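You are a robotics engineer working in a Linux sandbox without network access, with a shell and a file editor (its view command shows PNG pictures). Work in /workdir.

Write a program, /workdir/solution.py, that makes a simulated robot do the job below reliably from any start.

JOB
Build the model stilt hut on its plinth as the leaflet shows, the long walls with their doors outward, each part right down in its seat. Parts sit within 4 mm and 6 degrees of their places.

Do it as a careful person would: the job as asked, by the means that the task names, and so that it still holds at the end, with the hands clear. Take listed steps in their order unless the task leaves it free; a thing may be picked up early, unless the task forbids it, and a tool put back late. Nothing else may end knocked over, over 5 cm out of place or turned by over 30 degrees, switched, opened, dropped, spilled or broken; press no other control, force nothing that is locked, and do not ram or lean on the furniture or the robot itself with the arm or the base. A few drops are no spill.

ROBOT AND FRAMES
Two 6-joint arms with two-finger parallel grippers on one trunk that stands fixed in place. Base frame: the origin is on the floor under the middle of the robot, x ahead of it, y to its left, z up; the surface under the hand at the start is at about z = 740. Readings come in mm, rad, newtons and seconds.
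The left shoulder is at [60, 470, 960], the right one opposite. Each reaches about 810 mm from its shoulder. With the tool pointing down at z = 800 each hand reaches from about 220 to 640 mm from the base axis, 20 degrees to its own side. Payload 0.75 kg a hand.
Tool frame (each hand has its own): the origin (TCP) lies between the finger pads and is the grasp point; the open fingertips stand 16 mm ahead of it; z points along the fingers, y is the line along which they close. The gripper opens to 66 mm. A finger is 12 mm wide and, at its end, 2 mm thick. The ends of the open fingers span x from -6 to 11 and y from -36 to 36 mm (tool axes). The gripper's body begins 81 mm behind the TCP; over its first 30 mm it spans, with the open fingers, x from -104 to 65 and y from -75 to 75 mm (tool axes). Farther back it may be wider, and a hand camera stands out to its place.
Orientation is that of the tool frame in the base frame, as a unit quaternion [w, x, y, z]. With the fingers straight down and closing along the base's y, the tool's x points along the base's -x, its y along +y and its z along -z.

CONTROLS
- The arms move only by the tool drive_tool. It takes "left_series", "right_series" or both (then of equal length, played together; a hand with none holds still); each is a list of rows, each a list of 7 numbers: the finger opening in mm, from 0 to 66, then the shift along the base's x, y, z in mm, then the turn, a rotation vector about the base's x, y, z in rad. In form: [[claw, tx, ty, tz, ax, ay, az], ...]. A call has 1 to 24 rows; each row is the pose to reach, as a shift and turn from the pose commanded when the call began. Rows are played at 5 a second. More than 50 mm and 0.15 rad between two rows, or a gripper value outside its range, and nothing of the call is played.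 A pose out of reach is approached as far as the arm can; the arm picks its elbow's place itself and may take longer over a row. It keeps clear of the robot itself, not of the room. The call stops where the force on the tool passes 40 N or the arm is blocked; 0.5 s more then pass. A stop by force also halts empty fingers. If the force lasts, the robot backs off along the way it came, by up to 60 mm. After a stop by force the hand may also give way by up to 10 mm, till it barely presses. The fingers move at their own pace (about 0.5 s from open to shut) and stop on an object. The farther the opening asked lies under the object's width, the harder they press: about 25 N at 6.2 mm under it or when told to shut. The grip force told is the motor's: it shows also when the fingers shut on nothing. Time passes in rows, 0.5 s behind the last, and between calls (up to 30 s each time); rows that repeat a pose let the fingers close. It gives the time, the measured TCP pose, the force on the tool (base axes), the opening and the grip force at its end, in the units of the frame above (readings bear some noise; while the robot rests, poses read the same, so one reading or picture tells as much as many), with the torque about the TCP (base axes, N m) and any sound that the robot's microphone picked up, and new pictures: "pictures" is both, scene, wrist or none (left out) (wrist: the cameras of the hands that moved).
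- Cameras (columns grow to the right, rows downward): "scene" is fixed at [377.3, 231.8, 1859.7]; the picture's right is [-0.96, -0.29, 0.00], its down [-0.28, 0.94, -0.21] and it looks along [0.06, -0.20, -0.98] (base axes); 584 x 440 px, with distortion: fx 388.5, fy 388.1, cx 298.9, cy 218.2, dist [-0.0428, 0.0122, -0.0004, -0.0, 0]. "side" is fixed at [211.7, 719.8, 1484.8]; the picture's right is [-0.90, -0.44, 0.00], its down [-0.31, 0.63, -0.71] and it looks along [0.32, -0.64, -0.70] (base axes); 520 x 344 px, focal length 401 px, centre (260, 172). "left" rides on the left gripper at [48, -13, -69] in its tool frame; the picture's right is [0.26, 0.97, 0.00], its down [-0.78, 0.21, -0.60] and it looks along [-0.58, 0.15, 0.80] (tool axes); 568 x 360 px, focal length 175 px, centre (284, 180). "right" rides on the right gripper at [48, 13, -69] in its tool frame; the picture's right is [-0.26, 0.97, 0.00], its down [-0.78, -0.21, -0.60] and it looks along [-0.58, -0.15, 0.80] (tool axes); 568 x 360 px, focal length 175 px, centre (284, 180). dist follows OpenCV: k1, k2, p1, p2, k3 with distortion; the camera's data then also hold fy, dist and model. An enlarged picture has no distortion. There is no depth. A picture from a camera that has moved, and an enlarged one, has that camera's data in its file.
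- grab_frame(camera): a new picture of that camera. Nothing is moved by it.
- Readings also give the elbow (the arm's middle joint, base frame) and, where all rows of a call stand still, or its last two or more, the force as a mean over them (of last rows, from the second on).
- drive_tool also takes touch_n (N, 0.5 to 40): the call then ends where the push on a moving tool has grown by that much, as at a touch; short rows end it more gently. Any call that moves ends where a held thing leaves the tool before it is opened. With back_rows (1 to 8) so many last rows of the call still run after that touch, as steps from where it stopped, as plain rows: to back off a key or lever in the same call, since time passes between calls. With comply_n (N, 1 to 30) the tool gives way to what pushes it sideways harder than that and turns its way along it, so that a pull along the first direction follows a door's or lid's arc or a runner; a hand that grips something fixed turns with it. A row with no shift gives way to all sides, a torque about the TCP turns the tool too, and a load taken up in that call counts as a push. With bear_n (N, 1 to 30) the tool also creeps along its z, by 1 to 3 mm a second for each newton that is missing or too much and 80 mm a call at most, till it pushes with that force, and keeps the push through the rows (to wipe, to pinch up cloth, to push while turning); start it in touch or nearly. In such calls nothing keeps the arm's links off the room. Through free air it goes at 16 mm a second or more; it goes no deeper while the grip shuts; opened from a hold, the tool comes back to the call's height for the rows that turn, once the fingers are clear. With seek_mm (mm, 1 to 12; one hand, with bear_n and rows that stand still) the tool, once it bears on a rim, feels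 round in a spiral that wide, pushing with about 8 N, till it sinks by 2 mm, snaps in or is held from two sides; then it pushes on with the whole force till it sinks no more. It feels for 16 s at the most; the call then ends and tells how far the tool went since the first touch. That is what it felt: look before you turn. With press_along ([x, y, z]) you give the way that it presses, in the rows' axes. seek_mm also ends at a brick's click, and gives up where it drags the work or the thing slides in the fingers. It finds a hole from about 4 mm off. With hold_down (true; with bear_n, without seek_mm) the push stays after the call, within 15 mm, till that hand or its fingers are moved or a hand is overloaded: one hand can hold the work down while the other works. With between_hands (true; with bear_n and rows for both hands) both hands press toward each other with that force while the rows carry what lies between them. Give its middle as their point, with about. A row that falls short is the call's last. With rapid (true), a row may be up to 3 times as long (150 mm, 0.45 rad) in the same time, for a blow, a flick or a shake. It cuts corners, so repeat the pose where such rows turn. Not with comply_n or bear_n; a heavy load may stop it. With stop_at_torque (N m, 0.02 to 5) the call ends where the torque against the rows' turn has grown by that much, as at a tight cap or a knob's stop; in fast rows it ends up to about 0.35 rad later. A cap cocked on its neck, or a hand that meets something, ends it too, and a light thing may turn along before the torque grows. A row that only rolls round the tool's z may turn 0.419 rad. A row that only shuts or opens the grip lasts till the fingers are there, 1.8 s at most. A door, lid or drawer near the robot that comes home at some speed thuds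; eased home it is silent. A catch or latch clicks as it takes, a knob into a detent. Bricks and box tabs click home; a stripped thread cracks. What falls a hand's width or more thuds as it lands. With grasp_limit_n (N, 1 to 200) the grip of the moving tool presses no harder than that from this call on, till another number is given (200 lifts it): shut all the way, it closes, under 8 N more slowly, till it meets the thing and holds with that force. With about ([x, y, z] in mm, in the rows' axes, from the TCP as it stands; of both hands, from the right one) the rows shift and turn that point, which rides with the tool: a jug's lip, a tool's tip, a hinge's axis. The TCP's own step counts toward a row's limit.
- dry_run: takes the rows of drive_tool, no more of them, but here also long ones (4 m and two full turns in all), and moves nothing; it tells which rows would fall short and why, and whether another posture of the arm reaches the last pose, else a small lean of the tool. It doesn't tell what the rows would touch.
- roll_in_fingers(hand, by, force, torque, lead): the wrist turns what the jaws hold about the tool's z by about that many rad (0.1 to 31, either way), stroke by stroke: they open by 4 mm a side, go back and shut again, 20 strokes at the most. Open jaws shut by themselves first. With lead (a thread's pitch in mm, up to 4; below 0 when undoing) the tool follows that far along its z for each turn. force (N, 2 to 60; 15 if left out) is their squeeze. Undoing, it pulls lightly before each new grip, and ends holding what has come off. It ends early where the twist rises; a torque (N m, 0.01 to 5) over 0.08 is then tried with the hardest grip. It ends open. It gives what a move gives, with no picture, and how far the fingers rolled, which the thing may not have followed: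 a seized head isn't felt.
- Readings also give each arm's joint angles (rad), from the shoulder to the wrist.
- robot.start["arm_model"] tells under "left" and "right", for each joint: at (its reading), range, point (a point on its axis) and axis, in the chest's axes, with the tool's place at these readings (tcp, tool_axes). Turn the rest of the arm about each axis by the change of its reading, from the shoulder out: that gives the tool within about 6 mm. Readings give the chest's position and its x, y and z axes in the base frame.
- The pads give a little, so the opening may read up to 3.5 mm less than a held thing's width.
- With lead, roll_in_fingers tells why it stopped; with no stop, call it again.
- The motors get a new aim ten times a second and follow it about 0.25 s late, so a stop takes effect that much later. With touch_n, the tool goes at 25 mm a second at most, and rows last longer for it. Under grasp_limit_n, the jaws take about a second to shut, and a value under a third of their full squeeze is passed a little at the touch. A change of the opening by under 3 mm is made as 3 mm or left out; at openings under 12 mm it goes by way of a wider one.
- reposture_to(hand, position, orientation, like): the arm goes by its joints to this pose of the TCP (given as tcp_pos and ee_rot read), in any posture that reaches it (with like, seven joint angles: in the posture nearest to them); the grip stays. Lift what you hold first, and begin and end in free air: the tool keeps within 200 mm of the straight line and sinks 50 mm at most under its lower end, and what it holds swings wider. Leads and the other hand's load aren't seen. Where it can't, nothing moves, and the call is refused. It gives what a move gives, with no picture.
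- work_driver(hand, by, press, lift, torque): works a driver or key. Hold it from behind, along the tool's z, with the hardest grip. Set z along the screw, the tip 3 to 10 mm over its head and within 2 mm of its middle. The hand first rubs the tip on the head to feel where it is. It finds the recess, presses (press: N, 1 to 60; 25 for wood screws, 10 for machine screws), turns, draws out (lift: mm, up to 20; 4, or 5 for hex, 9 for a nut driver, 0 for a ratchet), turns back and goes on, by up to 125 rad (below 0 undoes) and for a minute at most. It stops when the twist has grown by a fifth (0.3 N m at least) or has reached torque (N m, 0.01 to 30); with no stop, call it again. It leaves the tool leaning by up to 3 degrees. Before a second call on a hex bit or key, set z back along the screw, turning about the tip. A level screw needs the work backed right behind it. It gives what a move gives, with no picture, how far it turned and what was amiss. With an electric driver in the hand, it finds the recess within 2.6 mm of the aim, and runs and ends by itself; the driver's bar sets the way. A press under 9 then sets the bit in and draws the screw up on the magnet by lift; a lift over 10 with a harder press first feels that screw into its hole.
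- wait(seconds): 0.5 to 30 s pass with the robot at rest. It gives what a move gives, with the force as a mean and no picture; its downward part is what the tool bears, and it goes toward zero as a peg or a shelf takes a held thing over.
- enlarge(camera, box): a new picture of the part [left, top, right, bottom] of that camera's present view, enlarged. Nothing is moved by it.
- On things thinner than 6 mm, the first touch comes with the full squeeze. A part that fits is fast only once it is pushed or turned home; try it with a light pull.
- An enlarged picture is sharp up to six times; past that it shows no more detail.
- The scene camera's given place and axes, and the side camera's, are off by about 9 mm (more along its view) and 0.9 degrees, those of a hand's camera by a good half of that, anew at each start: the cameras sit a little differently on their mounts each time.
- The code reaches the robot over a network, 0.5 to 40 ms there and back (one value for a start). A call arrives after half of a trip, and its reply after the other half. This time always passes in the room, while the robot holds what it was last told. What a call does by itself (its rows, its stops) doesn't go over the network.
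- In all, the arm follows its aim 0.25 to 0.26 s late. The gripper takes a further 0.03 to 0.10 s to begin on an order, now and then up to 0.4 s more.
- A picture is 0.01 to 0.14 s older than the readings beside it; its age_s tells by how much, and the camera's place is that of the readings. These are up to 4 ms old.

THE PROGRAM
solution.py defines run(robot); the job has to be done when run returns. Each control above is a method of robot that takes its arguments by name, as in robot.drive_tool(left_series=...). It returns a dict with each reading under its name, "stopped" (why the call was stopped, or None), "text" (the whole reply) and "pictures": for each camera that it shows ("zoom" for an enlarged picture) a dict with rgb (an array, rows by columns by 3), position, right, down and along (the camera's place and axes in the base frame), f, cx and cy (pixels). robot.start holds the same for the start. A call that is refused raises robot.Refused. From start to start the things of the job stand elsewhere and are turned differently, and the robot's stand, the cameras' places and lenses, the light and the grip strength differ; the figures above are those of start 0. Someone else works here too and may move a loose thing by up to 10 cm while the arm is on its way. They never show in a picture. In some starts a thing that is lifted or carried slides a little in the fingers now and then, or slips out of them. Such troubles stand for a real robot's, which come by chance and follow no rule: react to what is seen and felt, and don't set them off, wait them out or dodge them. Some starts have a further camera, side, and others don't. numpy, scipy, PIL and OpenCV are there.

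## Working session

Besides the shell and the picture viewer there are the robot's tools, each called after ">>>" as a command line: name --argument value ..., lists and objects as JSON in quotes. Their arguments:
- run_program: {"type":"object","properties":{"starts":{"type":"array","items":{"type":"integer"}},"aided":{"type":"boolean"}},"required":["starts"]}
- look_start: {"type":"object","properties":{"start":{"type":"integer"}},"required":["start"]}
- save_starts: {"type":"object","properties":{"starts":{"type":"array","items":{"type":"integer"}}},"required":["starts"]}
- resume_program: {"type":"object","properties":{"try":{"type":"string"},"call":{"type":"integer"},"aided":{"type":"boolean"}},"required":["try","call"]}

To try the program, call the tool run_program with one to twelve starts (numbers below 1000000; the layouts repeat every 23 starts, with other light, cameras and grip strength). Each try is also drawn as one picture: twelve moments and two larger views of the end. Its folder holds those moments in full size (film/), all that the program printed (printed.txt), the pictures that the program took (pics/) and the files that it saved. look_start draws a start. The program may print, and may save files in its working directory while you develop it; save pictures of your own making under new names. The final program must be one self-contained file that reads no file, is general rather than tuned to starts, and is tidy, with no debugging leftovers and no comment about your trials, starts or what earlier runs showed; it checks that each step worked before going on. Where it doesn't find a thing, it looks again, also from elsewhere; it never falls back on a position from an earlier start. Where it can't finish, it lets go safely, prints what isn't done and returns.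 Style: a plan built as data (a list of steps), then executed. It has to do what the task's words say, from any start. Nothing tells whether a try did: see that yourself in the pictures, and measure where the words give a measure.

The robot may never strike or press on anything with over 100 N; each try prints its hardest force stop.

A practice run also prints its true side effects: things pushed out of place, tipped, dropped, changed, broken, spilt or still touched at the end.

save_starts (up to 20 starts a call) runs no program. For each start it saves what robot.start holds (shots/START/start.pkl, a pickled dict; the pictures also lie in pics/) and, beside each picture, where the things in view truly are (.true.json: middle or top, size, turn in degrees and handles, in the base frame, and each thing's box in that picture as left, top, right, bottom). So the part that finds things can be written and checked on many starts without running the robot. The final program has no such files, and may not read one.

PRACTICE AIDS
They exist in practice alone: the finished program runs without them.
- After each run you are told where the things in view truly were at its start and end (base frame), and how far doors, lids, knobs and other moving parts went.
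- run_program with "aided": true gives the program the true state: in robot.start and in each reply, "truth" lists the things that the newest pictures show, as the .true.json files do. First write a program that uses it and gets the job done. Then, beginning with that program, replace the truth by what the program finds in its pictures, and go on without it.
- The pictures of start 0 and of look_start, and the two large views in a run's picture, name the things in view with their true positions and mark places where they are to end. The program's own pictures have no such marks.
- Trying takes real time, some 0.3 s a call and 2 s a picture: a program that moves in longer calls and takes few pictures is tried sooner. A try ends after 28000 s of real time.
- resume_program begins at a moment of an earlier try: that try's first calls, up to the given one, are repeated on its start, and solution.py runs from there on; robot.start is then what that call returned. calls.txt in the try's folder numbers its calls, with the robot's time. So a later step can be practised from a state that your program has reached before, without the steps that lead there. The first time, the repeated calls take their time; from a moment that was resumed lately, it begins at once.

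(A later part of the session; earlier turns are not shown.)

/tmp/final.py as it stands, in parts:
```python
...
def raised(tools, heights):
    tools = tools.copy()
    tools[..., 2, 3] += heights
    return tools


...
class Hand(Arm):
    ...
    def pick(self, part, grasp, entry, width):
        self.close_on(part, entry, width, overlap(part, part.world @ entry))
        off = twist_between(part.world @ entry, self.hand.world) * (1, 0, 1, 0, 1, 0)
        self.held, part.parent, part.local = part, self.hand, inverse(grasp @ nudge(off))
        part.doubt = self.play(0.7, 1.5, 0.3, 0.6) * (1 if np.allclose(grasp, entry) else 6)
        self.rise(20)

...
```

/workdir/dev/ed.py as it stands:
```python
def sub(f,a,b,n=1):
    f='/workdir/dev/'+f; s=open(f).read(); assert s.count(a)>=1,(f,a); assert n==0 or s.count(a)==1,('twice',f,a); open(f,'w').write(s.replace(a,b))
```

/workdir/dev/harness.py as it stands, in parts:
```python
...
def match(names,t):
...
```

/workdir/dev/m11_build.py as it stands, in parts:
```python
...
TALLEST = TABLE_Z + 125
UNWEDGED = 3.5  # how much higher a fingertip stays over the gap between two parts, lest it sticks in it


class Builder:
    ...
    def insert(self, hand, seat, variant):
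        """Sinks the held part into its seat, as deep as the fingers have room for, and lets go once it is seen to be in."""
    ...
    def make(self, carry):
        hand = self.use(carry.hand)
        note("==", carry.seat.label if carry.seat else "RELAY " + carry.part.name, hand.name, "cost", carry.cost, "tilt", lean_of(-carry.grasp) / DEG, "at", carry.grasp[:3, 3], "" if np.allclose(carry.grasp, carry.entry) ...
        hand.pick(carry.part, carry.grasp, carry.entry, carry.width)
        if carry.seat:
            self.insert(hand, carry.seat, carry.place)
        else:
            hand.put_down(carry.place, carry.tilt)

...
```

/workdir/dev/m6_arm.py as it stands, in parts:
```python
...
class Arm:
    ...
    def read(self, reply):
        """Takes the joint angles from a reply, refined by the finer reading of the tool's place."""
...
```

```bash
cd /workdir; sed -n 512,720p runs/080_start218/log.txt | grep -v "  hover\|  alone" | cut -c1-230 | sed -n 1,170p
```

```text
== back deck board left cost 4.05 tilt 40.0 at [-14.21   0.    18.18]   t 487.9
  #63 look t741
  each []
  look deck [  0.98 395.16] vote 0.98 all [ 0.99 91.92] bias [ 0.5   0.12  0.08  0.02 -0.03  0.04] sd [0.87 0.85 0.05 0.05 0.05 0.29]
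  planks True 16 [0.216, 0.26, 0.31]
  #64 look t744
  each []
  look deck [  0.97 392.8 ] vote 0.98 all [ 0.98 78.56] bias [0.45 0.25 0.05 0.01 0.01 0.04] sd [0.87 0.85 0.05 0.05 0.05 0.29]
  planks True 16 [0.176, 0.266, 0.322]
  lower 4.49 [-0.06  0.23  4.29] [-0.47 -1.3  -0.66] [ 0.6 -0.2  4. ] None
  lower 1.23 [-1.98  1.23  0.06] [-0.17  0.06 -0.09] [-5.7  0.9  2.8] None
  gripped 54.9 56.3 [-0.13 -0.05 -0.62  0.01  0.   -0.  ]
  view [0. 0. 0.] 18
  #65 look t760
  each []
  look deck [  0.93 335.64] vote 0.35 all [  0.93 281.2 ] bias [-0.16 -0.06 -0.17  0.06  0.06 -0.18] sd [0.11 0.09 0.08 0.18 0.09 0.1 ]
  in hand [ 1.12 -0.01  0.85  0.21 -0.26 -0.16]
  #66 look t764
  each []
  look deck [  0.91 330.16] vote 0.35 all [  0.92 302.64] bias [-0.01 -0.29  0.16 -0.09  0.03 -0.04] sd [0.08 0.07 0.06 0.14 0.07 0.08]
  in hand [ 1.14 -0.02  0.85  0.25 -0.25 -0.17]
  lower 3.04 [-0.02  1.23 -0.42] [-0.06 -0.82  0.33] [ 20.2 -16.6  -4.9] None
  peck [0. 0.] [-1.23  0.04 12.09] 12.05
  lower 9.05 [0.03 1.   7.3 ] [-0.32 -0.83  0.62] [ 18.1 -15.7  -3.8] None
  lower 4.2 [0.27 0.52 5.66] [-0.52 -1.06  0.58] [ 15.9 -12.7  -3.2] None
  lower 1.2 [-0.68  1.21  1.89] [-0.49 -0.97  0.49] [ 17.  -14.4  -3.3] None
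  lower -1.5 [0.42 0.13 2.31] [-1.26 -1.13  1.06] [ 17.1 -13.   -1.3] None
  lower -3.0 [1.21 0.28 0.93] [-0.14 -0.33  0.79] [-13.8  11.    2.8] None
  lower -4.5 [ 1.38 -0.66  0.71] [-0.26 -0.31  0.64] [-14.5  10.6   4.4] None
  lower -6.0 [ 1.7  -1.45  0.88] [-0.75 -0.17  0.79] [ 2.9 -1.3  7.7] None
  #67 look t778
  each []
  look deck [  0.88 295.16] vote 0.21 all [  0.86 324.56] bias [ 0.57 -0.72 -0.23 -0.2  -0.27  0.11] sd [0.11 0.08 0.09 0.16 0.09 0.09]
  in hand [ 1.01 -0.    0.74  0.09  0.34 -0.1 ]
  rests 0.67 seen [[0.2, 0.5, 0.4], [0.2, 0.3, 1.2]] least 0.0 lift 0.0
  #68 look t784
  each []
  look deck [  0.93 291.24] vote 0.35 all [  0.9  401.44] bias [-0.04 -0.77  0.29 -0.33 -0.13  0.17] sd [0.42 0.29 0.34 0.57 0.2  0.2 ]
  seated 0.93 [-0.14  0.46  0.7  -0.22 -0.29  0.41]
STEP 13 art_8_(deck) call 482
== front deck board left cost 4.84 tilt 23.0 at [22.48  0.   18.8 ]   t 529.4
  #69 look t788
  each []
  look deck [  0.98 399.48] vote 0.97 all [ 0.88 12.  ] bias [-0.3  -0.1  -0.06  0.03  0.02 -0.02] sd [0.93 0.87 0.05 0.05 0.05 0.29]
  planks True 16 [0.204, 0.248, 0.267]
  #70 look t791
  each []
  look deck [  0.98 415.88] vote 0.97 all [ 0.91 11.  ] bias [-0.16 -0.14 -0.09  0.04 -0.01 -0.01] sd [0.93 0.86 0.05 0.05 0.05 0.29]
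  planks True 16 [0.212, 0.259, 0.289]
  lower 2.84 [ 0.78 -1.1   3.68] [-1.11  0.04 -0.63] [-2.6  1.4  3.3] None
  lower -0.0 [0.22 0.11 0.96] [-0.83  0.23 -0.48] [-3.4  1.1  3.6] None
  lower -1.5 [ 0.13  0.21 -0.03] [-1.1   0.35 -0.35] [-7.3  2.6  8.9] None
  gripped 55.0 56.3 [-1.65  1.45  0.69  0.02 -0.01  0.  ]
  view [23.88 24.12 25.  ] 18
  #71 look t805
  each []
  look deck [  0.8  403.08] vote -0.01 all [  0.91 170.52] bias [-0.06  0.2  -0.65  0.13 -0.13  0.05] sd [0.15 0.07 0.13 0.32 0.12 0.09]
  in hand [-1.9  -0.14  0.72 -0.61  0.04 -0.05]
  #72 look t810
  each []
  look deck [  0.82 262.4 ] vote -0.01 all [  0.9  263.48] bias [ 0.22 -0.01  0.41  0.26 -0.21  0.01] sd [0.11 0.06 0.1  0.25 0.1  0.07]
  in hand [-1.99 -0.14  0.68 -0.77  0.06 -0.07]
  lower 1.05 [-0.32  0.58  1.75] [ 0.46  0.79 -0.21] [-15.4  14.7  -0.4] None
  lower -0.45 [ 1.06 -0.23  1.78] [ 0.29  0.47 -0.15] [ 2.5 -2.1  2.6] None
  lower -1.95 [-0.67  0.91 -6.32] [ 0.5   0.89 -0.04] [10.  -9.   1.5] None
  peck [0. 0.] [0.95 0.62 6.18] 6.4
  #73 look t817
  each [('beam', True, 0.59, 15)]
  look deck [  0.82 222.6 ] vote 0.23 all [  0.87 305.16] bias [ 0.03  0.19  0.25  0.33 -0.    0.05] sd [0.14 0.07 0.13 0.27 0.13 0.09]
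  in hand [-2.01 -0.15  0.66 -0.9   0.08 -0.09]
  rests 6.4 seen [[0.5, 0.3, 6.8], [0.5, 0.5, 5.7]] least 8.52 lift 11.2
  view [23.55 24.42 25.  ] 18
  #74 look t825
  each [('beam', True, 0.35, 19)]
  look deck [  0.46 403.52] vote -0.07 all [  0.83 174.88] bias [ 0.04  0.12 -0.79  0.06 -0.03 -0.02] sd [0.12 0.07 0.11 0.27 0.12 0.1 ]
  in hand [-1.96 -0.18  0.65 -1.01 -0.   -0.08]
  #75 look t833
  each [('deck', True, 0.17, 123)]
  look deck [  0.78 263.76] vote -0.09 all [  0.5  256.56] bias [-0.21  0.04 -0.97  0.15  0.03  0.16] sd [0.1  0.06 0.09 0.24 0.1  0.07]
  in hand [-1.96 -0.16  0.65 -1.04 -0.01 -0.09]
  lower 1.27 [ 0.25 -0.4   2.34] [0.37 0.14 0.12] [-14.8  14.8  -0.1] None
  lower -0.23 [ 0.76 -0.81  2.36] [0.28 0.05 0.15] [ 0.5 -0.8  2.6] None
  lower -1.73 [ 0.72 -0.89  2.05] [0.27 0.04 0.15] [ 1.1 -0.8  3.1] None
  lower -3.23 [ 0.05 -0.88 -1.59] [0.32 0.15 0.  ] [-11.1  11.7   1.3] None
  peck [0. 0.] [-0.88  0.01 10.91] 11.04
  #76 look t843
  each [('deck', True, 0.32, 118)]
  look deck [  0.84 246.36] vote 0.09 all [  0.59 259.04] bias [-0.38  0.65 -1.01  0.25  0.04  0.07] sd [0.14 0.07 0.12 0.26 0.12 0.09]
  in hand [-1.97 -0.16  0.68 -1.08  0.06 -0.1 ]
  rests 11.04 seen [[-1.0, -0.9, 11.2], [-1.0, -1.3, 10.8]] least 8.69 lift 11.2
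  #77 look t850
  each [('deck', True, 0.14, 171), ('beam', True, 0.1, 19), ('beam', True, 0.09, 38)]
  look deck [  0.48 177.96] vote -0.43 all [  0.48 419.84] bias [-0.38  0.65 -1.01  0.25  0.04  0.07] sd [0.47 0.3  0.49 0.93 0.36 0.22]
  seated 0.48 [-0.15  0.36  0.15 -0.15 -1.21  2.09]
  #78 look t863
  each [('deck', True, 0.03, 148), ('beam', True, 0.39, 99), ('beam', True, 0.05, 79)]
  look deck [  0.17 219.48] vote -0.26 all [  0.57 730.16] bias [0. 0. 0. 0. 0. 0.] sd [0.39 0.75 0.8  1.32 0.63 0.48]
  seated 0.17 [0. 0. 0. 0. 0. 0.]
  #79 look t865
  each [('deck', True, 0.02, 150), ('beam', True, 0.39, 98), ('beam', True, 0.05, 78)]
  look deck [  0.18 223.04] vote -0.31 all [  0.57 726.16] bias [0. 0. 0. 0. 0. 0.] sd [0.42 0.7  0.83 1.27 0.67 0.47]
  seated 0.18 [0. 0. 0. 0. 0. 0.]
  #80 look t873
  each [('deck', True, 0.02, 188), ('beam', True, 0.26, 23), ('beam', True, 0.01, 20)]
  look deck [  0.16 221.64] vote -0.08 all [  0.38 382.68] bias [0. 0. 0. 0. 0. 0.] sd [0.43 0.48 1.31 2.33 0.88 0.49]
  seated 0.16 [0. 0. 0. 0. 0. 0.]
  #81 look t875
  each [('deck', True, 0.01, 268), ('beam', True, 0.1, 113), ('beam', True, 0.01, 70)]
  look deck [  0.1  263.88] vote 0.04 all [  0.31 665.88] bias [0. 0. 0. 0. 0. 0.] sd [0.82 1.4  0.66 0.55 0.49 1.22]
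  trace [1. 0. 0.] -45 0.1 [  0.     0.     6.   -44.77  -0.    -0.  ]
  #82 look t877
  each [('deck', True, 0.01, 287), ('beam', True, 0.03, 62), ('beam', True, 0.01, 65)]
  look deck [  0.12 236.88] vote 0.02 all [  0.3  613.64] bias [0. 0. 0. 0. 0. 0.] sd [0.77 1.57 1.46 1.26 1.45 1.25]
  trace [1. 0. 0.] 45 0.12 [ 0.    0.    6.   44.77  0.   -0.  ]
  #83 look t879
  each [('deck', True, 0.02, 280), ('beam', True, 0.1, 164), ('beam', True, 0.01, 38)]
  look deck [  0.1 242.4] vote -0.16 all [  0.3  683.08] bias [0. 0. 0. 0. 0. 0.] sd [0.77 1.01 1.01 0.82 1.02 1.14]
  trace [1. 0. 0.] -22 0.1 [  0.     0.     6.   -21.89  -0.    -0.  ]
  #84 look t881
  each [('deck', True, 0.01, 156), ('beam', True, 0.07, 76), ('beam', True, 0.01, 11)]
  look deck [  0.14 271.96] vote -0.14 all [  0.41 434.4 ] bias [0. 0. 0. 0. 0. 0.] sd [0.81 0.47 1.24 2.31 2.11 0.34]
  trace [1. 0. 0.] 22 0.14 [ 0.    0.    6.   21.89  0.   -0.  ]
  #85 look t882
  each [('deck', True, 0.01, 284), ('beam', True, 0.08, 201), ('beam', True, 0.0, 29)]
  look deck [  0.12 215.32] vote -0.02 all [  0.29 714.6 ] bias [0. 0. 0. 0. 0. 0.] sd [0.65 0.61 1.34 2.37 1.38 0.59]
  trace [0. 1. 0.] -45 0.12 [  0.     0.     6.     0.   -44.77   0.  ]
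  #86 look t885
  each [('deck', True, 0.01, 295), ('beam', True, 0.07, 30), ('beam', True, 0.02, 116)]
  look deck [  0.05 133.48] vote -0.48 all [  0.35 695.08] bias [0. 0. 0. 0. 0. 0.] sd [1.06 0.74 1.44 1.92 1.49 0.59]
  trace [0. 1. 0.] 45 0.05 [ 0.    0.    6.    0.   44.77  0.  ]
  #87 look t887
  each [('deck', True, 0.02, 280), ('beam', True, 0.09, 186), ('beam', True, 0.01, 31)]
  look deck [  0.17 224.24] vote -0.25 all [  0.3  702.72] bias [0. 0. 0. 0. 0. 0.] sd [0.56 0.81 1.19 1.29 0.84 0.66]
  trace [0. 1. 0.] -22 0.17 [  0.     0.     6.     0.   -21.89   0.  ]
  #88 look t888
  each [('deck', True, 0.01, 251), ('beam', True, 0.0, 66)]
  look deck [  0.15 287.76] vote -0.18 all [  0.34 505.2 ] bias [0. 0. 0. 0. 0. 0.] sd [0.53 0.52 0.87 2.17 0.59 0.34]
  trace [0. 1. 0.] 22 0.15 [ 0.    0.    6.    0.   21.89  0.  ]
TROUBLE the front deck board isn't right in its seat
  plinth 1.38 [ 1.27 -0.04 -0.   -0.01  0.   -0.02]
  #89 review t909
== examine deck [453.12 -69.95 831.72]
```

```bash
cd /workdir; python3 dev/zm.py a.jpg 3 0.55 080_start218 72 73 74 75 76 77; cat dev/zm.py
```

```text
"zm.py out cols scale run ids... : montage of the zoom halves of fit overlays"
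import sys,glob,cv2,numpy as np
out,cols,k,run=sys.argv[1],int(sys.argv[2]),float(sys.argv[3]),sys.argv[4]; ims=[]
for a in sys.argv[5:]:
    if not a.rstrip('wb').isdigit(): run=a; continue
    im=cv2.imread(glob.glob('runs/%s*/fits/%03d_*'%(run,int(a.rstrip('wb'))))[0]); h,w=im.shape[:2]
    if w>1000 and 'look' in glob.glob('runs/%s*/fits/%03d_*'%(run,int(a.rstrip('wb'))))[0]: im=im[:360,:568] if a.endswith('w') else im[:,568:]
    im=cv2.resize(im,None,fx=k,fy=k,interpolation=cv2.INTER_CUBIC if k>1 else cv2.INTER_AREA); cv2.putText(im,a,(4,16),0,.55,(255,0,255),2); ims.append(im)
H=max(i.shape[0] for i in ims); W=max(i.shape[1] for i in ims); ims=[np.pad(i,((0,H-i.shape[0]),(0,W-i.shape[1]),(0,0))) for i in ims]
ims+=[0*ims[0]]*(-len(ims)%cols); cv2.imwrite('v/'+out,np.vstack([np.hstack(ims[i:i+cols]) for i in range(0,len(ims),cols)]),[cv2.IMWRITE_JPEG_QUALITY,90])
```

View /workdir/v/a.jpg

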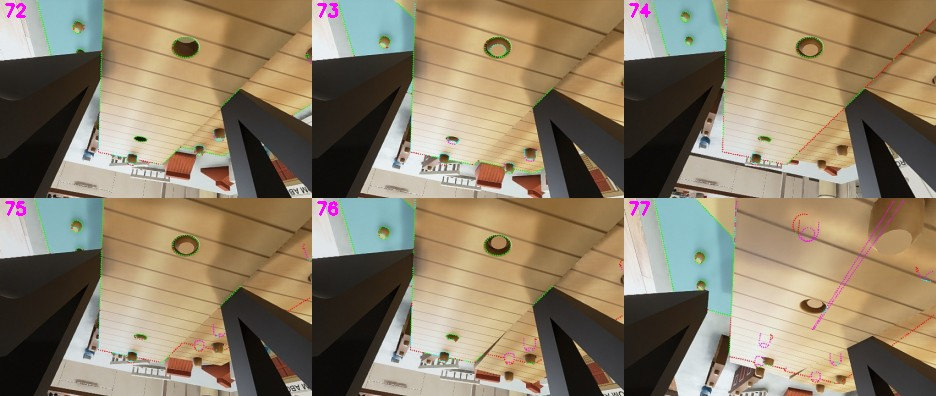

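```bash
cd /workdir; cat > dev/t64.py <<'E'
import glob,re,collections
rows=[]
for f in sorted(glob.glob('runs/0[5-9]*/log.txt')):
    cur=None; L=open(f).read().split('\n')
    for i,l in enumerate(L):
        if l.startswith('== '): cur=l
        m=re.match(r'  rests (\S+) seen .* least (\S+) lift (\S+)',l)
        if m and float(m.group(2))>2:
            nxt=next((x for x in L[i+1:] if x.startswith(('TROUBLE','STEP','  rests','== '))),'')
            rows.append((f.split('/')[1],re.sub(r'^== (front|back|left|right) ','',cur).split(' cost')[0].rsplit(' ',1)[0],float(m.group(1)),float(m.group(2)),float(m.group(3)),nxt[:40]))
import numpy as np
for kind in sorted({r[1] for r in rows}):
    R=[r for r in rows if r[1]==kind]
    a=np.array([r[2:5] for r in R]); print(kind,len(R),'least',np.percentile(a[:,1],[0,10,50,90,100]).round(1),'felt-least',np.percentile(a[:,0]-a[:,1],[0,2,10,50,90]).round(1))
    for r in R:
        if r[2]<min(r[3]+1,r[4]-2): print('   ',r)
E
python3 dev/t64.py; grep -n "def creep" -A48 dev/m6_arm.py; grep -n "class Slack" -A50 dev/m6_arm.py
```

```text
== flagpole 4 least [ 8.6  9.  10.4 11.4 11.6] felt-least [0.1 0.2 0.7 2.7 3.3]
deck board 58 least [2.  7.1 8.  8.7 9. ] felt-least [-2.1 -0.1  1.4  3.8  5.3]
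    ('075_start185', 'deck board', 8.38, 7.98, 11.2, '  rests 12.08 seen [[-0.4, 0.2, 11.6], [')
    ('075_start190', 'deck board', 9.14, 8.2, 11.2, '  rests 13.14 seen [[0.4, -1.0, 12.8], [')
    ('080_start218', 'deck board', 6.4, 8.52, 11.2, '  rests 11.04 seen [[-1.0, -0.9, 11.2], ')
    ('080_start225', 'deck board', 8.73, 8.96, 11.2, '  rests 11.59 seen [[0.9, -0.6, 11.5], [')
end wall 50 least [ 6.9  8.1 15.4 23.  25.4] felt-least [-0.9 -0.9  1.4  4.9 13.2]
    ('065_start166', 'end wall', 15.89, 15.72, 20.0, '  rests 18.76 seen [[-0.3, 1.9, 18.8], [')
    ('065_start170', 'end wall', 14.39, 15.3, 20.0, '  rests 19.32 seen [[-1.4, 1.6, 19.4], [')
    ('075_start206', 'end wall', 22.62, 23.53, 27.03, '  rests 22.64 seen [[0.1, 0.7, 21.9], [-')
    ('075_start206', 'end wall', 22.64, 22.14, 25.64, '  rests 25.46 seen [[-0.1, 0.9, 25.8], [')
    ('080_start224', 'end wall', 25.95, 25.43, 28.93, '  rests 29.28 seen [[-0.6, -1.0, 29.5], ')
230:    def creep(self, goal, point, care, learn=True):
231-        """One short step toward a pose, by only those joints whose jerk costs less than it gains; care weighs the misses."""
232-        now, slope = self.hand.world, self.kinematics.jacobian(self.q + self.truth.zero)
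233-        slope[:3] += np.cross(slope[3:].T, now[:3, :3] @ point).T
234-        miss = np.r_[apply(goal, point) - apply(now, point), gap_between(now, goal)[3:]] * care
235-        slope, present, options = slope * care[:, None], self.commanded - self.q, []
236-        for used in itertools.product((0, 1), repeat=6):
237-            step = np.linalg.lstsq(slope * used, miss, rcond=None)[0] * used
238-            crossing = self.slack.leads(self.q, np.sign(step), present) - present
239-            jerks = used * (np.square(self.slack.JERK) + np.square(0.08 * crossing))
240-            options.append((np.square(miss - slope @ step).sum() + np.square(slope).sum(0) @ jerks, step))
241-        step = min(options, key=lambda option: option[0])[1]
242-        return self.follow([self.q + step], learn) if step.any() else None
243-
244-    def repost(self, q):
245-        """Goes to a posture by the robot's own means, after which the commanded pose is known exactly."""
246-        tool, self.astray = self.shoulder @ self.kinematics.forward(q), False
247-        x, y, z, w = Rotation.from_matrix(tool[:3, :3]).as_quat()
248-        self.read(self.robot.reposture_to(hand=self.name, position=tool[:3, 3].tolist(), orientation=[w, x, y, z],
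249-                                          like=np.insert(q, 2, 0).tolist()))
250-        self.command = tool
115:class Slack:
116-    """How far each joint's command has to lead it, either way, before it moves.
117-
118-    Sag and friction grow with a joint's load; the rest is learnt on the way, as six middles and six half widths."""
119-
120-    SAG, FRICTION = np.array([0, -23.5, -20, -70, -50, 0]) / 1e6, np.array([0, 13.5, 11, 0, 0, 0]) / 1e6
121-    JERK = np.array([0.0018, 0.0013, 0.0018, 0.0016, 0.0014, 0.0018])
122-
123-    def __init__(self, kinematics):
124-        self.kinematics = kinematics
125-        self.state = np.r_[np.zeros(6), 0.0025, 0.002, 0.001, 0.002, 0.0025, 0.002]
126-        self.covariance = np.diag([0.006 ** 2] * 6 + [0.0015 ** 2] * 6)
127-
128-    def band(self, q):
129-        loads = self.kinematics.loads(q)
130-        return self.state[:6] + self.SAG * loads, np.maximum(self.state[6:] + self.FRICTION * abs(loads), 0.001)
131-
132-    def leads(self, q, ways, present):
133-        """The leads that move joints these ways; the others keep their present ones, short of moving."""
134-        middle, half = self.band(q)
135-        return np.where(ways, middle + ways * half, np.clip(present, middle - 0.85 * half, middle + 0.85 * half))
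136-
137-    def loosen(self, q, change):
138-        """Grows the doubt with a change of the commands, as the pose that the motors aim at wanders."""
139-        jacobian = self.kinematics.jacobian(q)
140-        aim, turn = np.linalg.inv(jacobian), norm(change[:5])
141-        wander = np.repeat([min(0.045 * norm(jacobian[:3] @ change), 2.0), 1e-4 * min(norm(jacobian[3:] @ change), 0.3)], 3)
142-        self.covariance[:6, :6] += aim * wander @ aim.T
143-        self.covariance += np.diag([0.0008 ** 2 + (0.002 * turn) ** 2] * 6 + [0.00002 ** 2 + (0.0002 * turn) ** 2] * 6)
144-
145-    def learn(self, q, ways, lag, moved):
146-        """Takes in by how much the joints lagged behind their commands at the end of a move."""
147-        went = abs(moved) > 0.002
148-        ways = np.where(went, np.sign(moved), ways)
149-        for j in sorted(np.flatnonzero(ways), key=lambda j: not went[j]):
150-            row, miss = np.eye(12)[j] + ways[j] * np.eye(12)[6 + j], (lag - self.leads(q, ways, lag))[j]
151-            if went[j] or miss * ways[j] > 0:
152-                gain = self.covariance @ row / (row @ self.covariance @ row + self.JERK[j] ** 2)
153-                self.state += gain * miss
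154-                self.covariance -= went[j] * np.outer(gain, row @ self.covariance)
155-
156-
157-class Arm:
158-    def __init__(self, robot, name):
159-        self.robot, self.name, self.side = robot, name, 1 if name == "left" else -1
160-        self.kinematics = Kinematics(self.side)
161-        self.slack, self.shoulder = Slack(self.kinematics), pose((60, 470 * self.side, 960))
162-        self.command, self.opening, self.astray = self.read_pose(robot.start), WIDEST, True
163-        mount = inverse(self.command) @ camera_pose(robot.start["pictures"][name])
164-        self.truth = Calibration(self.kinematics, self.shoulder, mount)
165-        self.hand, self.bias = Frame(np.eye(4)), np.eye(4)
```

```bash
cd /workdir; cat dev/m8_plan.py
```

```text
from m7_site import *
# ---------------------------------------------------------------- room for the hand

FINGER_RINGS = [(16, -2.6, 7.3, 0.2, 1.75), (-24, -16.1, 16.5, 0.2, 19.5), (-52, -27, 27, 0.2, 29), (-78, -25, 25, 0.2, 39)]
REACH = 597.0
SPARE_ANGLE = np.array([0.07, 0.04, 0.07, 0.07, 0.07, 0.07])


def skin(x0, x1, y0, y1, z0, z1, pitch):
    """Points all over a box."""
    lines = [np.linspace(a, b, math.ceil(abs(b - a) / pitch) + 1) for a, b in ((x0, x1), (y0, y1), (z0, z1))]
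    points = np.stack(np.meshgrid(*lines), -1).reshape(-1, 3)
    on_face = ((points == (x0, y0, z0)) | (points == (x1, y1, z1)))[:, :2 + (z0 != z1)]
    return points[on_face.any(1)]


def finger_points():
    rings, heights = np.array(FINGER_RINGS[::-1]), (16, 13, 9, 5, 0, -5, -11, -17, -24, -31, -38, -45, -52, -60, -69, -78)
    one = np.vstack([skin(*(np.interp(z, rings[:, 0], column) for column in rings.T[1:]), z, z, 6 - z / 12) for z in heights])
    return np.vstack([one, one * (1, -1, 1)])


def palm_points(side):
    boxes = [(-32, 28, -79, 79, -108, -78), (28, 64, -13 * side - 13, -13 * side + 13, -97, -70),
             (-112, -58, -27, 27, -139, -99), (-58, 22, -34, 34, -139, -108), (-34, 34, -38, 38, -235, -139)]
    return np.vstack([skin(*b, 16 if b[5] > -139 else 25) for b in boxes])


FINGER_POINTS, PALM_POINTS = finger_points(), {side: palm_points(side) for side in BOTH}


def placed_fingers(tools, openings):
    apart = np.sign(FINGER_POINTS[:, 1:2]) * (np.reshape(openings, (-1, 1)) / 2 * tools[:, :3, 1])[:, None]
    return placed(tools, FINGER_POINTS) + apart


def forearms(arm, tools):
    """Points along the forearm for each tool pose."""
    wrist, lift = tools[:, :3, 3] - HAND_LENGTH * tools[:, :3, 2], arm.truth.joints(tools)[:, 1:2]
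    outward, (a, _, b) = unit((wrist - arm.shoulder[:3, 3]) * (1, 1, 0)), UPPER_ARM
    elbow = arm.shoulder[:3, 3] + outward * (a * np.cos(lift) + b * np.sin(lift)) + UP * (b * np.cos(lift) - a * np.sin(lift))
    return np.linspace(wrist, elbow, 10, axis=1)


def hand_lift(relief, arm, tools, openings, margin):
    """By how much a hand has to rise from each pose to keep a margin from everything."""
    return np.max([relief.lift(placed_fingers(tools, openings), margin, 1.0), relief.lift(forearms(arm, tools), 44, 45),
                   relief.lift(placed(tools, PALM_POINTS[arm.side]), 8 if margin < 4 else 12, 2 + margin)], axis=0)


def strain(arm, tools, caution=1.0):
    """The cost of tool poses to an arm: infinite out of reach, high near the ends of the joints' ranges."""
    q = arm.truth.joints(tools) + arm.truth.zero
    room = np.minimum(q - LOWEST, HIGHEST - q)
    room[..., 4] = np.minimum(room[..., 4], q[..., 4] - 0.15)
    wrist = tools[..., :2, 3] - HAND_LENGTH * tools[..., :2, 2] - arm.shoulder[:2, 3]
    cost = 1.5 * np.exp(-np.maximum(room, 0) / 0.17).sum(-1) + 0.5 * (np.arccos(np.clip(-tools[..., 2, 2], -1, 1)) / (45 * DEG)) ** 2
    return np.where((room > caution * SPARE_ANGLE).all(-1) & (np.linalg.norm(wrist, axis=-1) > 170), cost, np.inf)


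def raised(tools, heights):
    tools = tools.copy()
    tools[..., 2, 3] += heights
    return tools


def lifted(arm, tool, height):
    """A tool pose raised, and drawn toward the shoulder as far as it takes to keep it in reach."""
    tool = raised(tool, height)
    wrist = tool[:3, 3] - HAND_LENGTH * tool[:3, 2] - arm.truth.shoulder[:3, 3]
    excess = norm(wrist[:2]) - math.sqrt(REACH ** 2 - wrist[2] ** 2)
    return shifted(tool, -max(excess, 0) * unit(wrist * (1, 1, 0)))


def rate_tools(arm, relief, tools, openings, rise, spare=0.0, caution=1.0):
    """Costs of tool poses that the hand has to leave straight upward, and how far above each it may have to stay."""
    keys = np.round(np.c_[tools.reshape(-1, 16), openings] + 0.00123, 2)
    first, back = np.unique(keys, axis=0, return_index=True, return_inverse=True)[1:]
    tools, openings, back = tools[first], np.minimum(openings[first], WIDEST), back.ravel()
    cost, lift = np.maximum(strain(arm, tools, caution), strain(arm, raised(tools, rise), caution)), np.zeros(len(tools))
    rows = np.flatnonzero(np.isfinite(cost))
    extra = np.full(len(tools), np.inf)
    for margin, penalty in ((0, 4.0), (1, 2.5), (2, 1.2), (4, 0.4), (7, 0.0))[2 * (caution == 1):]:
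        needed = np.maximum(hand_lift(relief, arm, tools[rows], openings[rows], margin), 0)
        rows, needed = rows[needed <= spare], needed[needed <= spare]
        price = penalty + 0.5 * (needed > 0) + 1.5 * needed / max(spare, 1)
        better = price < extra[rows]
        extra[rows[better]], lift[rows[better]] = price[better], needed[better]
    return (cost + extra)[back], lift[back]


# ---------------------------------------------------------------- grasps

TILTS = np.array([0, 12, 23, 32, 40, 46, 51, 57]) * DEG
PAD = np.array([(2.35 + x - 0.06 * (16 - z), 0, z) for z in np.arange(-5, 16, 2.0) for x in np.arange(-11, 12, 2.0)
                if abs(x) < 5 + 0.28 * (16 - z)])
TIP, PAD_MIDDLE, DRAWN_BACK = np.array([2.35, 0, 16]), np.array([1.5, 0, 7]), pose((0, 0, -45))


def grip(axis, x, y, z, yaw=0.0, at=(0, 0)):
    """A box of a part whose two faces across this axis take the finger pads."""
    low, high = np.array([(-r, r) if np.isscalar(r) else r for r in (x, y, z)], float).T
    return upright(*at, 0, yaw) @ pose((low + high) / 2), (high - low) / 2, axis


GRIPS = dict(
    plinth=[grip(1, 4.5, 4, (PLINTH_TOP, PLINTH_TOP + 7), i * 30 * DEG, at) for i in range(6) for at in BOAT_PEGS + STAIR_PEGS],
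    stilt=[grip(1, 5.6, 6.95, (22, 66), i * 15 * DEG) for i in range(12)],
    flag=[grip(1, 5.6, 6.9, (22, 60), i * 15 * DEG) for i in range(12)],
    beam=[grip(0, 8.95, 45, (0, BEAM_TOP))] + [grip(2, 8.95, y, (0, BEAM_TOP)) for y in (22, (34, 56.6), (-56.6, -34))],
    deck=[grip(1, 60, 28.15, (0, DECK_TOP))],
    wall=[grip(1, 29, 7.05, (0, WALL_TOP))] + [grip(2, x, 7.05, (0, WALL_TOP)) for x in (22, (34, 53.9), (-53.9, -34))]
    + [grip(1, x, (-7.05, 10.55), (0, 46)) for x in ((42, 53.9), (-53.9, -42))],
    end=[grip(axis, 6.95, 20.65, (0, 49)) for axis in range(3)],
    railing=[grip(0, 5.85, 45, (24.1, 31.8)), grip(2, 5.85, 45, (0, 31.8)), grip(0, 8, 45, (0, 7.6))],
    roof=[grip(1, 27.6, 6.8, (33.9, 44.4)), grip(0, 27.85, 14, (0, 29)), grip(2, 27.6, 6.8, (0, 44.4))],
    boat=[grip(1, 20, 13, (0, 14.1)), grip(0, 13.8, 7.8, (14.1, 23.2)), grip(2, 13.8, 7.8, (0, 23.2))],
    stairs=[grip(0, 15, (-13, 30.2), (0, 29.6)), grip(0, 15, (4.5, 30.2), (20, 49.3))]
    + [grip(1, 15, (-30.2 + 8.66 * i, 30.2), (9.87 * i + 2.5, 9.87 * (i + 1))) for i in range(2, 7)])


def poses_of(positions, rotations):
    poses = np.tile(np.eye(4), (len(positions), 1, 1))
    poses[:, :3, :3], poses[:, :3, 3] = rotations, positions
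    return poses


def on_faces(kind, rest, centre, half, axis):
    """Tool poses with the pads on two faces of a resting part, with their widths and costs."""
    level = unit(np.cross(centre[:3, axis], UP))
    down = np.cross(centre[:3, axis], level)
    length, height = abs(np.array([level, down]) @ centre[:3, :3]) @ half
    bites = sorted({min(bite, 2 * height - 1.2) for bite in (9, 15, 24, 38)})
    steps = (-3, 0, 3) if length < 4 else np.linspace(-1, 1, 2 * int(length // 11) + 1) * (length - 7) * (length >= 11)
    for tilt, way in itertools.product(np.union1d(-TILTS, TILTS), BOTH):
        closing = way * centre[:3, axis]
        ahead = math.sin(tilt) * level + math.cos(tilt) * down
        rotation = np.array([np.cross(closing, ahead), closing, ahead]).T
        lowest = rotation @ TIP @ down + 5 * abs(rotation[:, 0] @ down)
        tools = poses_of([centre[:3, 3] + (step - rotation @ (2, 0, 8) @ level) * level + (bite - height - lowest) * down
                          for step in steps for bite in bites], rotation)
        pads = placed(tools, PAD)
        on = (abs(placed(inverse(centre), pads)) <= half + 1e-6).all(-1)
        area = 4.0 * on.sum(1)
        touch = (pads * on[..., None]).sum(1) / (on.sum(1)[:, None] + 1e-9)
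        lever = np.linalg.norm(touch - apply(rest, SHAPES[kind].centre), axis=1)
        cost = 70 / (area + 1) + (lever / 36) ** 2
        yield tools[area > 30], np.full(len(tools), 2 * half[axis])[area > 30], cost[area > 30]


def clear_of_itself(kind, place, tools, openings):
    """Whether the hand can come down on a part at a place and leave it upward, for tool poses in the part's frame."""
    part, tools = Body(kind, SHAPES[kind], place), place @ tools
    relief = Relief([part], np.rint(part.middle[:2] - 120), (240, 240))
    return (relief.lift(placed_fingers(tools, openings), 0, 0.5) < 0) & (relief.lift(placed(tools, PALM_POINTS[1]), 8, 4) < 0)


def under_pennant(place, tools, openings):
    """Whether the fingers pass under the pennant of a flagpole at a place, and are free to rise once they are drawn back."""
    pennant = SHAPES["flag"].solids[-1]
    apart = (placed_fingers(tools, openings) @ pennant.normals.T - pennant.offsets).max(-1).min(-1)
    return (apart > 6) & clear_of_itself("flag", place, tools @ DRAWN_BACK, openings)


class Grasps:
    """Ways to hold a part: tool poses in its frame, widths, costs and the tool poses in which the fingers close."""

    def __init__(self, kind, tools, widths, costs, entries=None):
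        self.kind, self.tools, self.widths, self.costs = kind, tools, widths, costs
        self.entries = tools if entries is None else entries

    @classmethod
    def of(cls, kind, rests, slant=0.2):
        """The grasps from above on a part in any of these resting poses, on faces that slant no more than so much."""
        found = [(inverse(rest) @ tools, widths, costs) for rest in rests for centre, half, axis in GRIPS[kind]
                 if abs((rest @ centre)[2, axis]) < slant for tools, widths, costs in on_faces(kind, rest, rest @ centre, half, axis)]
        return cls(kind, *(np.concatenate(column) for column in zip((np.zeros((0, 4, 4)), [], []), *found)))

    def __len__(self):
        return len(self.tools)

    def some(self, rows):
        return Grasps(self.kind, self.tools[rows], self.widths[rows], self.costs[rows], self.entries[rows])

    def priced(self, extra):
        return Grasps(self.kind, self.tools, self.widths, self.costs + extra, self.entries).some(np.isfinite(extra))

    def joined(self, others):
        columns = zip(*((g.tools, g.widths, g.costs, g.entries) for g in [self, *others]))
        return Grasps(self.kind, *map(np.concatenate, columns))

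    def varied(self):
        """The cheapest grasp of each orientation."""
        order = np.argsort(self.costs)
        firsts = np.unique(np.round(self.tools[order, :3, :3] + 0.00123, 2), axis=0, return_index=True)[1]
        return self.some(order[np.sort(firsts)[:60]])

    def suited(self, rest, slant=0.2, back_out=False):
        """Those that can take the part or put it down in this resting pose, leaving it upward or, if they may, backward."""
        heights = (rest @ self.tools)[:, 2]
        level = self.some((abs(heights[:, 1]) < slant) & (heights[:, 2] < -math.cos(62 * DEG)))
        clear = clear_of_itself(self.kind, rest, level.tools, level.widths + 2.4 + 24 * abs((rest @ level.tools)[:, 2, 1]))
        return level.some(clear | (back_out and under_pennant(rest, level.tools, level.widths + 17)))

    def askew(self, place, lean, twist):
        """The narrow ones, begun with the hand leaning across the part or twisted; the closing fingers draw it into line."""
        narrow = self.some(self.widths < (20 if twist else 30))
        tools = place @ narrow.tools
        turned = np.array([rot_z(twist) @ rot(lean * unit(np.cross(r[:, 1], UP))) @ r for r in tools[:, :3, :3]]).reshape(-1, 3, 3)
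        entries = inverse(place) @ poses_of(tools[:, :3, 3] + (tools[:, :3, :3] - turned) @ PAD_MIDDLE, turned)
        askew = Grasps(self.kind, narrow.tools, narrow.widths, narrow.costs + 1 + 5 * abs(lean) + 5 * abs(twist), entries)
        return askew.some(clear_of_itself(self.kind, place, entries, narrow.widths + 9 + 18 * abs(twist)))


POINTINGS = np.array([rot_z(heading * DEG) @ rot_y(math.pi - tilt * DEG) @ rot_z(roll * DEG) for tilt in (0, 15, 28, 40)
                      for heading in range(0, 360, 20 if tilt else 360) for roll in range(0, 360, 30)])


def pointing_at(point):
    """Tool poses of many orientations with the shut fingertips at a point."""
    return poses_of(point - POINTINGS @ TIP, POINTINGS)
```

```bash
cd /workdir; sed -n 1,200p dev/m10_choose.py
```

```text
from m9_hand import *
# ---------------------------------------------------------------- choosing how to carry a part

Carry = collections.namedtuple("Carry", "cost hand part grasp entry width place seat tilt", defaults=[None] * 7 + [np.eye(4)])
NO_CARRY = Carry(np.inf)
RELAY_COST, AWKWARD = 3.0, 8.0


def cheapest(carries):
    return min([NO_CARRY, *carries], key=lambda carry: carry.cost)


def carry_by(cost, hand, part, grasps, row, place, seat=None):
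    return Carry(cost, hand, part, grasps.tools[row], grasps.entries[row], grasps.widths[row], place, seat)


@functools.cache
def upright_grasps(kind):
    return Grasps.of(kind, [STANDING]).suited(STANDING)


def grasps_between(kind, first, second):
    """The grasps that take a part as it lies at a first pose and put it down as at a second."""
    if max(lean_of(first), lean_of(second)) < 8 * DEG:
        return upright_grasps(kind)
    return Grasps.of(kind, [first, second], 0.5).suited(first, 0.5).suited(second, 0.2, kind == "flag" and second is STANDING)


def turn_about(angle, pivot, axis):
    return pose(pivot, rot(angle * axis)) @ pose(-pivot)


def teeterings(kind, first):
    """Tilts about an edge of its base from which a part sinks back onto it, each with the grasps that get it there from a first pose."""
    shape = SHAPES[kind]
    for outward in np.array(SIDES + ENDS, float):
        pivot, axis = outward * (shape.corners[shape.corners[:, 2] < 0.1] @ outward).max(), np.cross(UP, outward)
        for angle in math.atan2((pivot - shape.centre) @ outward, shape.centre[2]) - np.array([10, 22, 38]) * DEG:
            tilt = turn_about(angle, pivot, axis)
            grasps = grasps_between(kind, first, STANDING @ tilt)
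            for sunk in (turn_about(share * angle, pivot, axis) for share in (0.8, 0.6, 0.4)):
                grasps = grasps.some(clear_of_itself(kind, STANDING @ sunk, inverse(sunk) @ tilt @ grasps.tools, grasps.widths + 9))
            if angle > 15 * DEG and len(grasps):
                yield tilt, grasps


@functools.cache
def stopovers(kind):
    """The resting poses from which a part can be stood upright, with the carries that takes and the grasps for the first."""
    found, waiting = [(STANDING, 0, upright_grasps(kind))], dict(enumerate(RESTS[kind][1:]))
    for goal, carries, _ in found:
        for i, rest in list(waiting.items()):
            grasps = grasps_between(kind, rest, goal)
            if len(grasps):
                found.append((waiting.pop(i), carries + 1, grasps.varied()))
    for rest in waiting.values():
        ways = [grasps for _, grasps in teeterings(kind, rest)]
        found += [(rest, 3, ways[0].joined(ways[1:]).varied())] if ways else []
    return found


@functools.cache
def seating_tools():
    """For each seat, the tool poses in the plinth's frame that the hut leaves room for at its turn, and their costs."""
    plinth = Body("plinth", SHAPES["plinth"], upright(500, 0, TABLE_Z))
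    built, found = [plinth], []
    for stage in leaflet_stages():
        relief = Relief(built)
        for seat in stage:
            grasps, variants = upright_grasps(seat.kind), np.array(seat.variants[:1 if seat.kind == "stilt" else 2])
            tools = (variants[:, None] @ grasps.tools).reshape(-1, 4, 4)
            fingers = placed_fingers(plinth.world @ tools, np.tile(np.minimum(grasps.widths + 5, WIDEST), len(variants)))
            lift = np.maximum(relief.lift(fingers, 2, 1.0), relief.lift(placed(plinth.world @ tools, PALM_POINTS[1]), 8, 4))
            found.append((seat, tools[lift <= seat.spare], (np.tile(grasps.costs, len(variants)) + 0.5 * (lift > 0))[lift <= seat.spare]))
        built += [Body(seat.kind, SHAPES[seat.kind], seat.place, plinth) for seat in stage]
    return found


def dragged(place, point, shift):
    """Where the plinth ends up when one of its points is dragged by a shift; it rubs on the table at its corners."""
    for _ in range(10):
        swing = np.cross(UP, place[:3, :3] @ point)
        turn = swing @ shift / 10 / (SHAPES["plinth"].radius ** 2 + swing @ swing)
        place = pose(place[:3, 3] + shift / 10 - turn * swing, rot_z(turn) @ place[:3, :3])
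    return place


def in_place(origin, place, share):
    """Whether the plinth is within this share of how far it may be moved and turned."""
    gap = gap_between(origin, place)
    return norm(gap[:3]) < 50 * share and abs(gap[5]) < 30 * DEG * share


def pushing_tools(outward):
    """Tool poses in the plinth's frame with both fingertips at the middle of its side that faces this way."""
    aheads = [(-math.sin(tilt) * outward - math.cos(tilt) * UP, way * np.cross(UP, outward)) for tilt in TILTS[2:6] for way in BOTH]
    rotations = np.array([np.array([np.cross(closing, ahead), closing, ahead]).T for ahead, closing in aheads])
    return poses_of(outward * (SHAPES["plinth"].high + 4) + 0.5 * PLINTH_TOP * UP - rotations @ TIP, rotations)


class Planner:
    def __init__(self, site, hands):
        self.site, self.hands, self.whim = site, hands, 0.0
        self.random = np.random.default_rng(0)

    def takes(self, part, rest, relief, askew, grasps=None):
        """For each hand that has any, the priced grasps that take a part from where it is and can put it down in a resting pose."""
        grasps = grasps or grasps_between(part.name, part.world, rest)
        if askew:
            grasps = grasps.joined([grasps.askew(part.world, s * lean * DEG, s * twist * DEG)
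                                    for lean, twist in ((10, 0), (18, 0), (0, 14), (0, 26)) for s in BOTH])
        costs = {hand: rate_tools(hand, relief, part.world @ grasps.entries, grasps.widths + 9, 30, 1.5)[0] for hand in self.hands if len(grasps)}
        return {hand: grasps.priced(cost + self.whim * self.random.random(len(cost))) for hand, cost in costs.items() if np.isfinite(cost).any()}

    def seatings(self, hand, relief, seat, tools, widths, caution=1.0):
        """For each of some grasps: the cost of seating a part with it, the variant of the seat, and the height to let go at."""
        tools = (self.site.plinth.world @ np.array(seat.variants))[:, None] @ tools
        rated = rate_tools(hand, relief, tools.reshape(-1, 4, 4), np.tile(widths + 5, len(tools)), seat.depth + 12, seat.spare, caution)
        costs, lifts = (a.reshape(len(tools), -1) for a in rated)
        variants = costs.argmin(0)
        return costs.min(0), variants, lifts[variants, np.arange(len(variants))]

    def finals(self, seat, relief):
        """For each hand that has any, the priced grasps with which it can fill a seat."""
        grasps = upright_grasps(seat.kind)
        finals = {hand: grasps.priced(self.seatings(hand, relief, seat, grasps.tools, grasps.widths)[0]) for hand in self.hands}
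        return {hand: grasps.varied() for hand, grasps in finals.items() if len(grasps)}

    def free_places(self, part, rest, avoid=(), on_plinth=False):
        """Poses in which a part could rest on the table or on the plinth, well clear of all else."""
        base, low, high = ((shifted(self.site.plinth.world, PLINTH_TOP * UP), (-85, -80), (85, 80)) if on_plinth
                           else (self.site.table.world, (-280, -480), (120, 480)))
        x, y, yaw = self.random.uniform((*low, -math.pi), (*high, math.pi), (12000, 3)).T
        middle = apply(rest, part.shape.centre) * (1, 1, 0) + (0, 0, TABLE_Z)
        places = base @ poses_of(np.c_[x, y, 0 * x], Rotation.from_rotvec(np.outer(yaw, UP)).as_matrix()) @ shifted(rest, -middle)
        relief = Relief([thing for thing in self.site.things if thing is not part] + list(avoid))
        points = np.vstack([part.shape.start[::3], 0.4 * part.shape.start[::8] + 0.6 * part.shape.middle])
        return places[relief.heights(placed(places, points), 12).max(1) < base[2, 3] + 1][:3000]

    def brink(self, part, places):
        """The cost of places near the table's edges, where a part that slips would fall to the floor."""
        table = self.site.table
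        middles = placed(inverse(table.world) @ places, part.shape.centre[None])[:, 0, :2]
        return 2.5 * np.square(np.maximum(1 - (table.shape.high[:2] - abs(middles)).min(1) / 130, 0))

    def best_at(self, places, relief, options):
        """For each place, the cheapest of the hands' grasps there: its cost, hand and row. Without a relief only reach counts."""
        best = np.full((3, len(places)), np.inf)
        for hand, grasps in options.items():
            tools = places[:, None] @ grasps.tools
            costs = strain(hand, tools) + grasps.costs
            rows = np.nonzero(np.isfinite(costs) & (costs <= np.sort(costs, axis=1)[:, :6][:, -1:]))
            if relief and len(rows[0]):
                costs[:] = np.inf
                costs[rows] = grasps.costs[rows[1]] + rate_tools(hand, relief, tools[rows], grasps.widths[rows[1]] + 9, 30)[0]
            better = costs.min(1) < best[0]
            best[:, better] = np.array([costs.min(1), np.full(len(places), self.hands.index(hand)), costs.argmin(1)])[:, better]
        return best

    def relay(self, part, places, relief, takes, later, gives):
        """The best carry that puts a part down where, in a later relief, a hand can take it with one of the grasps that it gives on with."""
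        rough = self.best_at(places, None, takes)[0] + self.best_at(places, None, gives)[0] + self.brink(part, places)
        places = places[np.argsort(rough)[:min(150, np.isfinite(rough).sum())]]
        first, second = self.best_at(places, relief, takes), self.best_at(places, later, gives)
        costs = first[0] + second[0] + self.brink(part, places)
        if not np.isfinite(costs).any():
            return NO_CARRY
        i = costs.argmin()
        hand = self.hands[int(first[1, i])]
        return carry_by(costs[i], hand, part, takes[hand], int(first[2, i]), places[i])

    def relays(self, part, relief, finals, askew, limit=np.inf, avoid=()):
        """The best carry under a limit of cost that begins to stand a part where a hand can take it with a final grasp."""
        best, last = NO_CARRY, min(grasps.costs.min() for grasps in finals.values())
        for rest, carries, onward in stopovers(part.name)[:1 if lean_of(part.world) < 8 * DEG else None]:
            gives, later = ({hand: onward for hand in self.hands}, last + 2 * RELAY_COST * carries) if carries else (finals, 0)
            takes = {hand: grasps.varied() for hand, grasps in self.takes(part, rest, relief, askew).items()}
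            least = sum(min((grasps.costs.min() for grasps in side.values()), default=np.inf) for side in (takes, gives))
            if least + later + RELAY_COST < min(limit, best.cost):
                carry = self.relay(part, self.free_places(part, rest, avoid), relief, takes, relief, gives)
                best = cheapest([best, carry._replace(cost=carry.cost + later + RELAY_COST)])
        for tilt, grasps in teeterings(part.name, part.world) if lean_of(part.world) > 100 * DEG else ():
            takes = {hand: grasps.varied() for hand, grasps in self.takes(part, None, relief, False, grasps).items()}
            if takes:
                carry = self.relay(part, self.free_places(part, STANDING, avoid) @ tilt, relief, takes, relief, takes)
                best = cheapest([best, carry._replace(cost=carry.cost + last + 3 * RELAY_COST + 5 * lean_of(tilt), tilt=tilt)])
        return best

    def toward(self, seat, parts):
        """The best next carry toward filling a seat with one of these parts."""
        best, reliefs = NO_CARRY, {part: self.hands[0].relief(part) for part in parts}
        for askew in (False, True):
            for part, relief in reliefs.items():
                for hand, grasps in self.takes(part, STANDING, relief, askew).items():
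                    costs, variants, _ = self.seatings(hand, relief, seat, grasps.tools, grasps.widths)
                    row = (costs + grasps.costs).argmin()
                    best = cheapest([best, carry_by(costs[row] + grasps.costs[row], hand, part, grasps, row, seat.variants[variants[row]], seat)])
            for part, relief in reliefs.items() if best.cost > RELAY_COST + 1 else ():
                finals = self.finals(seat, relief)
                if finals:
```

```bash
cd /workdir; cat > /tmp/e.py <<'E'
import sys; sys.path.insert(0,'dev')
from ed import sub
sub('m11_build.py','''UNWEDGED = 3.5  # how much higher a fingertip stays over the gap between two parts, lest it sticks in it
''','''UNWEDGED = 5.0  # how much higher a fingertip stays over the gap between two parts, lest it sticks in it
SHALLOWER = 1.5  # how much higher the fingers take a deck board that is to go beside the other one
''')
sub('m11_build.py','''        hand.pick(carry.part, carry.grasp, carry.entry, carry.width)
''','''        higher = SHALLOWER * bool(carry.seat and carry.part.name == "deck" and any(s.part and s.kind == "deck" for s in self.seats))
        hand.pick(carry.part, raised(carry.grasp, higher), raised(carry.entry, higher), carry.width)
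''')
E
python3 /tmp/e.py; grep -n "higher" dev/m11_build.py; cat dev/mon.sh; cat dev/br2.sh
```

```text
9:UNWEDGED = 5.0  # how much higher a fingertip stays over the gap between two parts, lest it sticks in it
10:SHALLOWER = 1.5  # how much higher the fingers take a deck board that is to go beside the other one
368:        higher = SHALLOWER * bool(carry.seat and carry.part.name == "deck" and any(s.part and s.kind == "deck" for s in self.seats))
369:        hand.pick(carry.part, raised(carry.grasp, higher), raised(carry.entry, higher), carry.width)
#!/bin/bash
while true; do date +%T; ps -eo pcpu,rss,etimes,cputimes,comm --sort=-pcpu | head -6; sleep 240; done > /tmp/mon.txt
#!/bin/bash
bash dev/brief.sh runs/$1 $2 $3 | sed -E "s/\| (left|right) joints[^|]*//g; s/drive_tool//g; s/ cost [0-9.]*//g; s/ tilt [0-9.]*//g; s/ t [0-9.]+//g; s/\|TROUBLE the [a-z]+ has slipped out of the fingers//g; s/\| rests [^|]*//g; s/(seated [0-9.]+) \[[^]]*\]/\1/g; s/([0-9]{2,3})\.[0-9]+/\1/g; s/ +/ /g"
```

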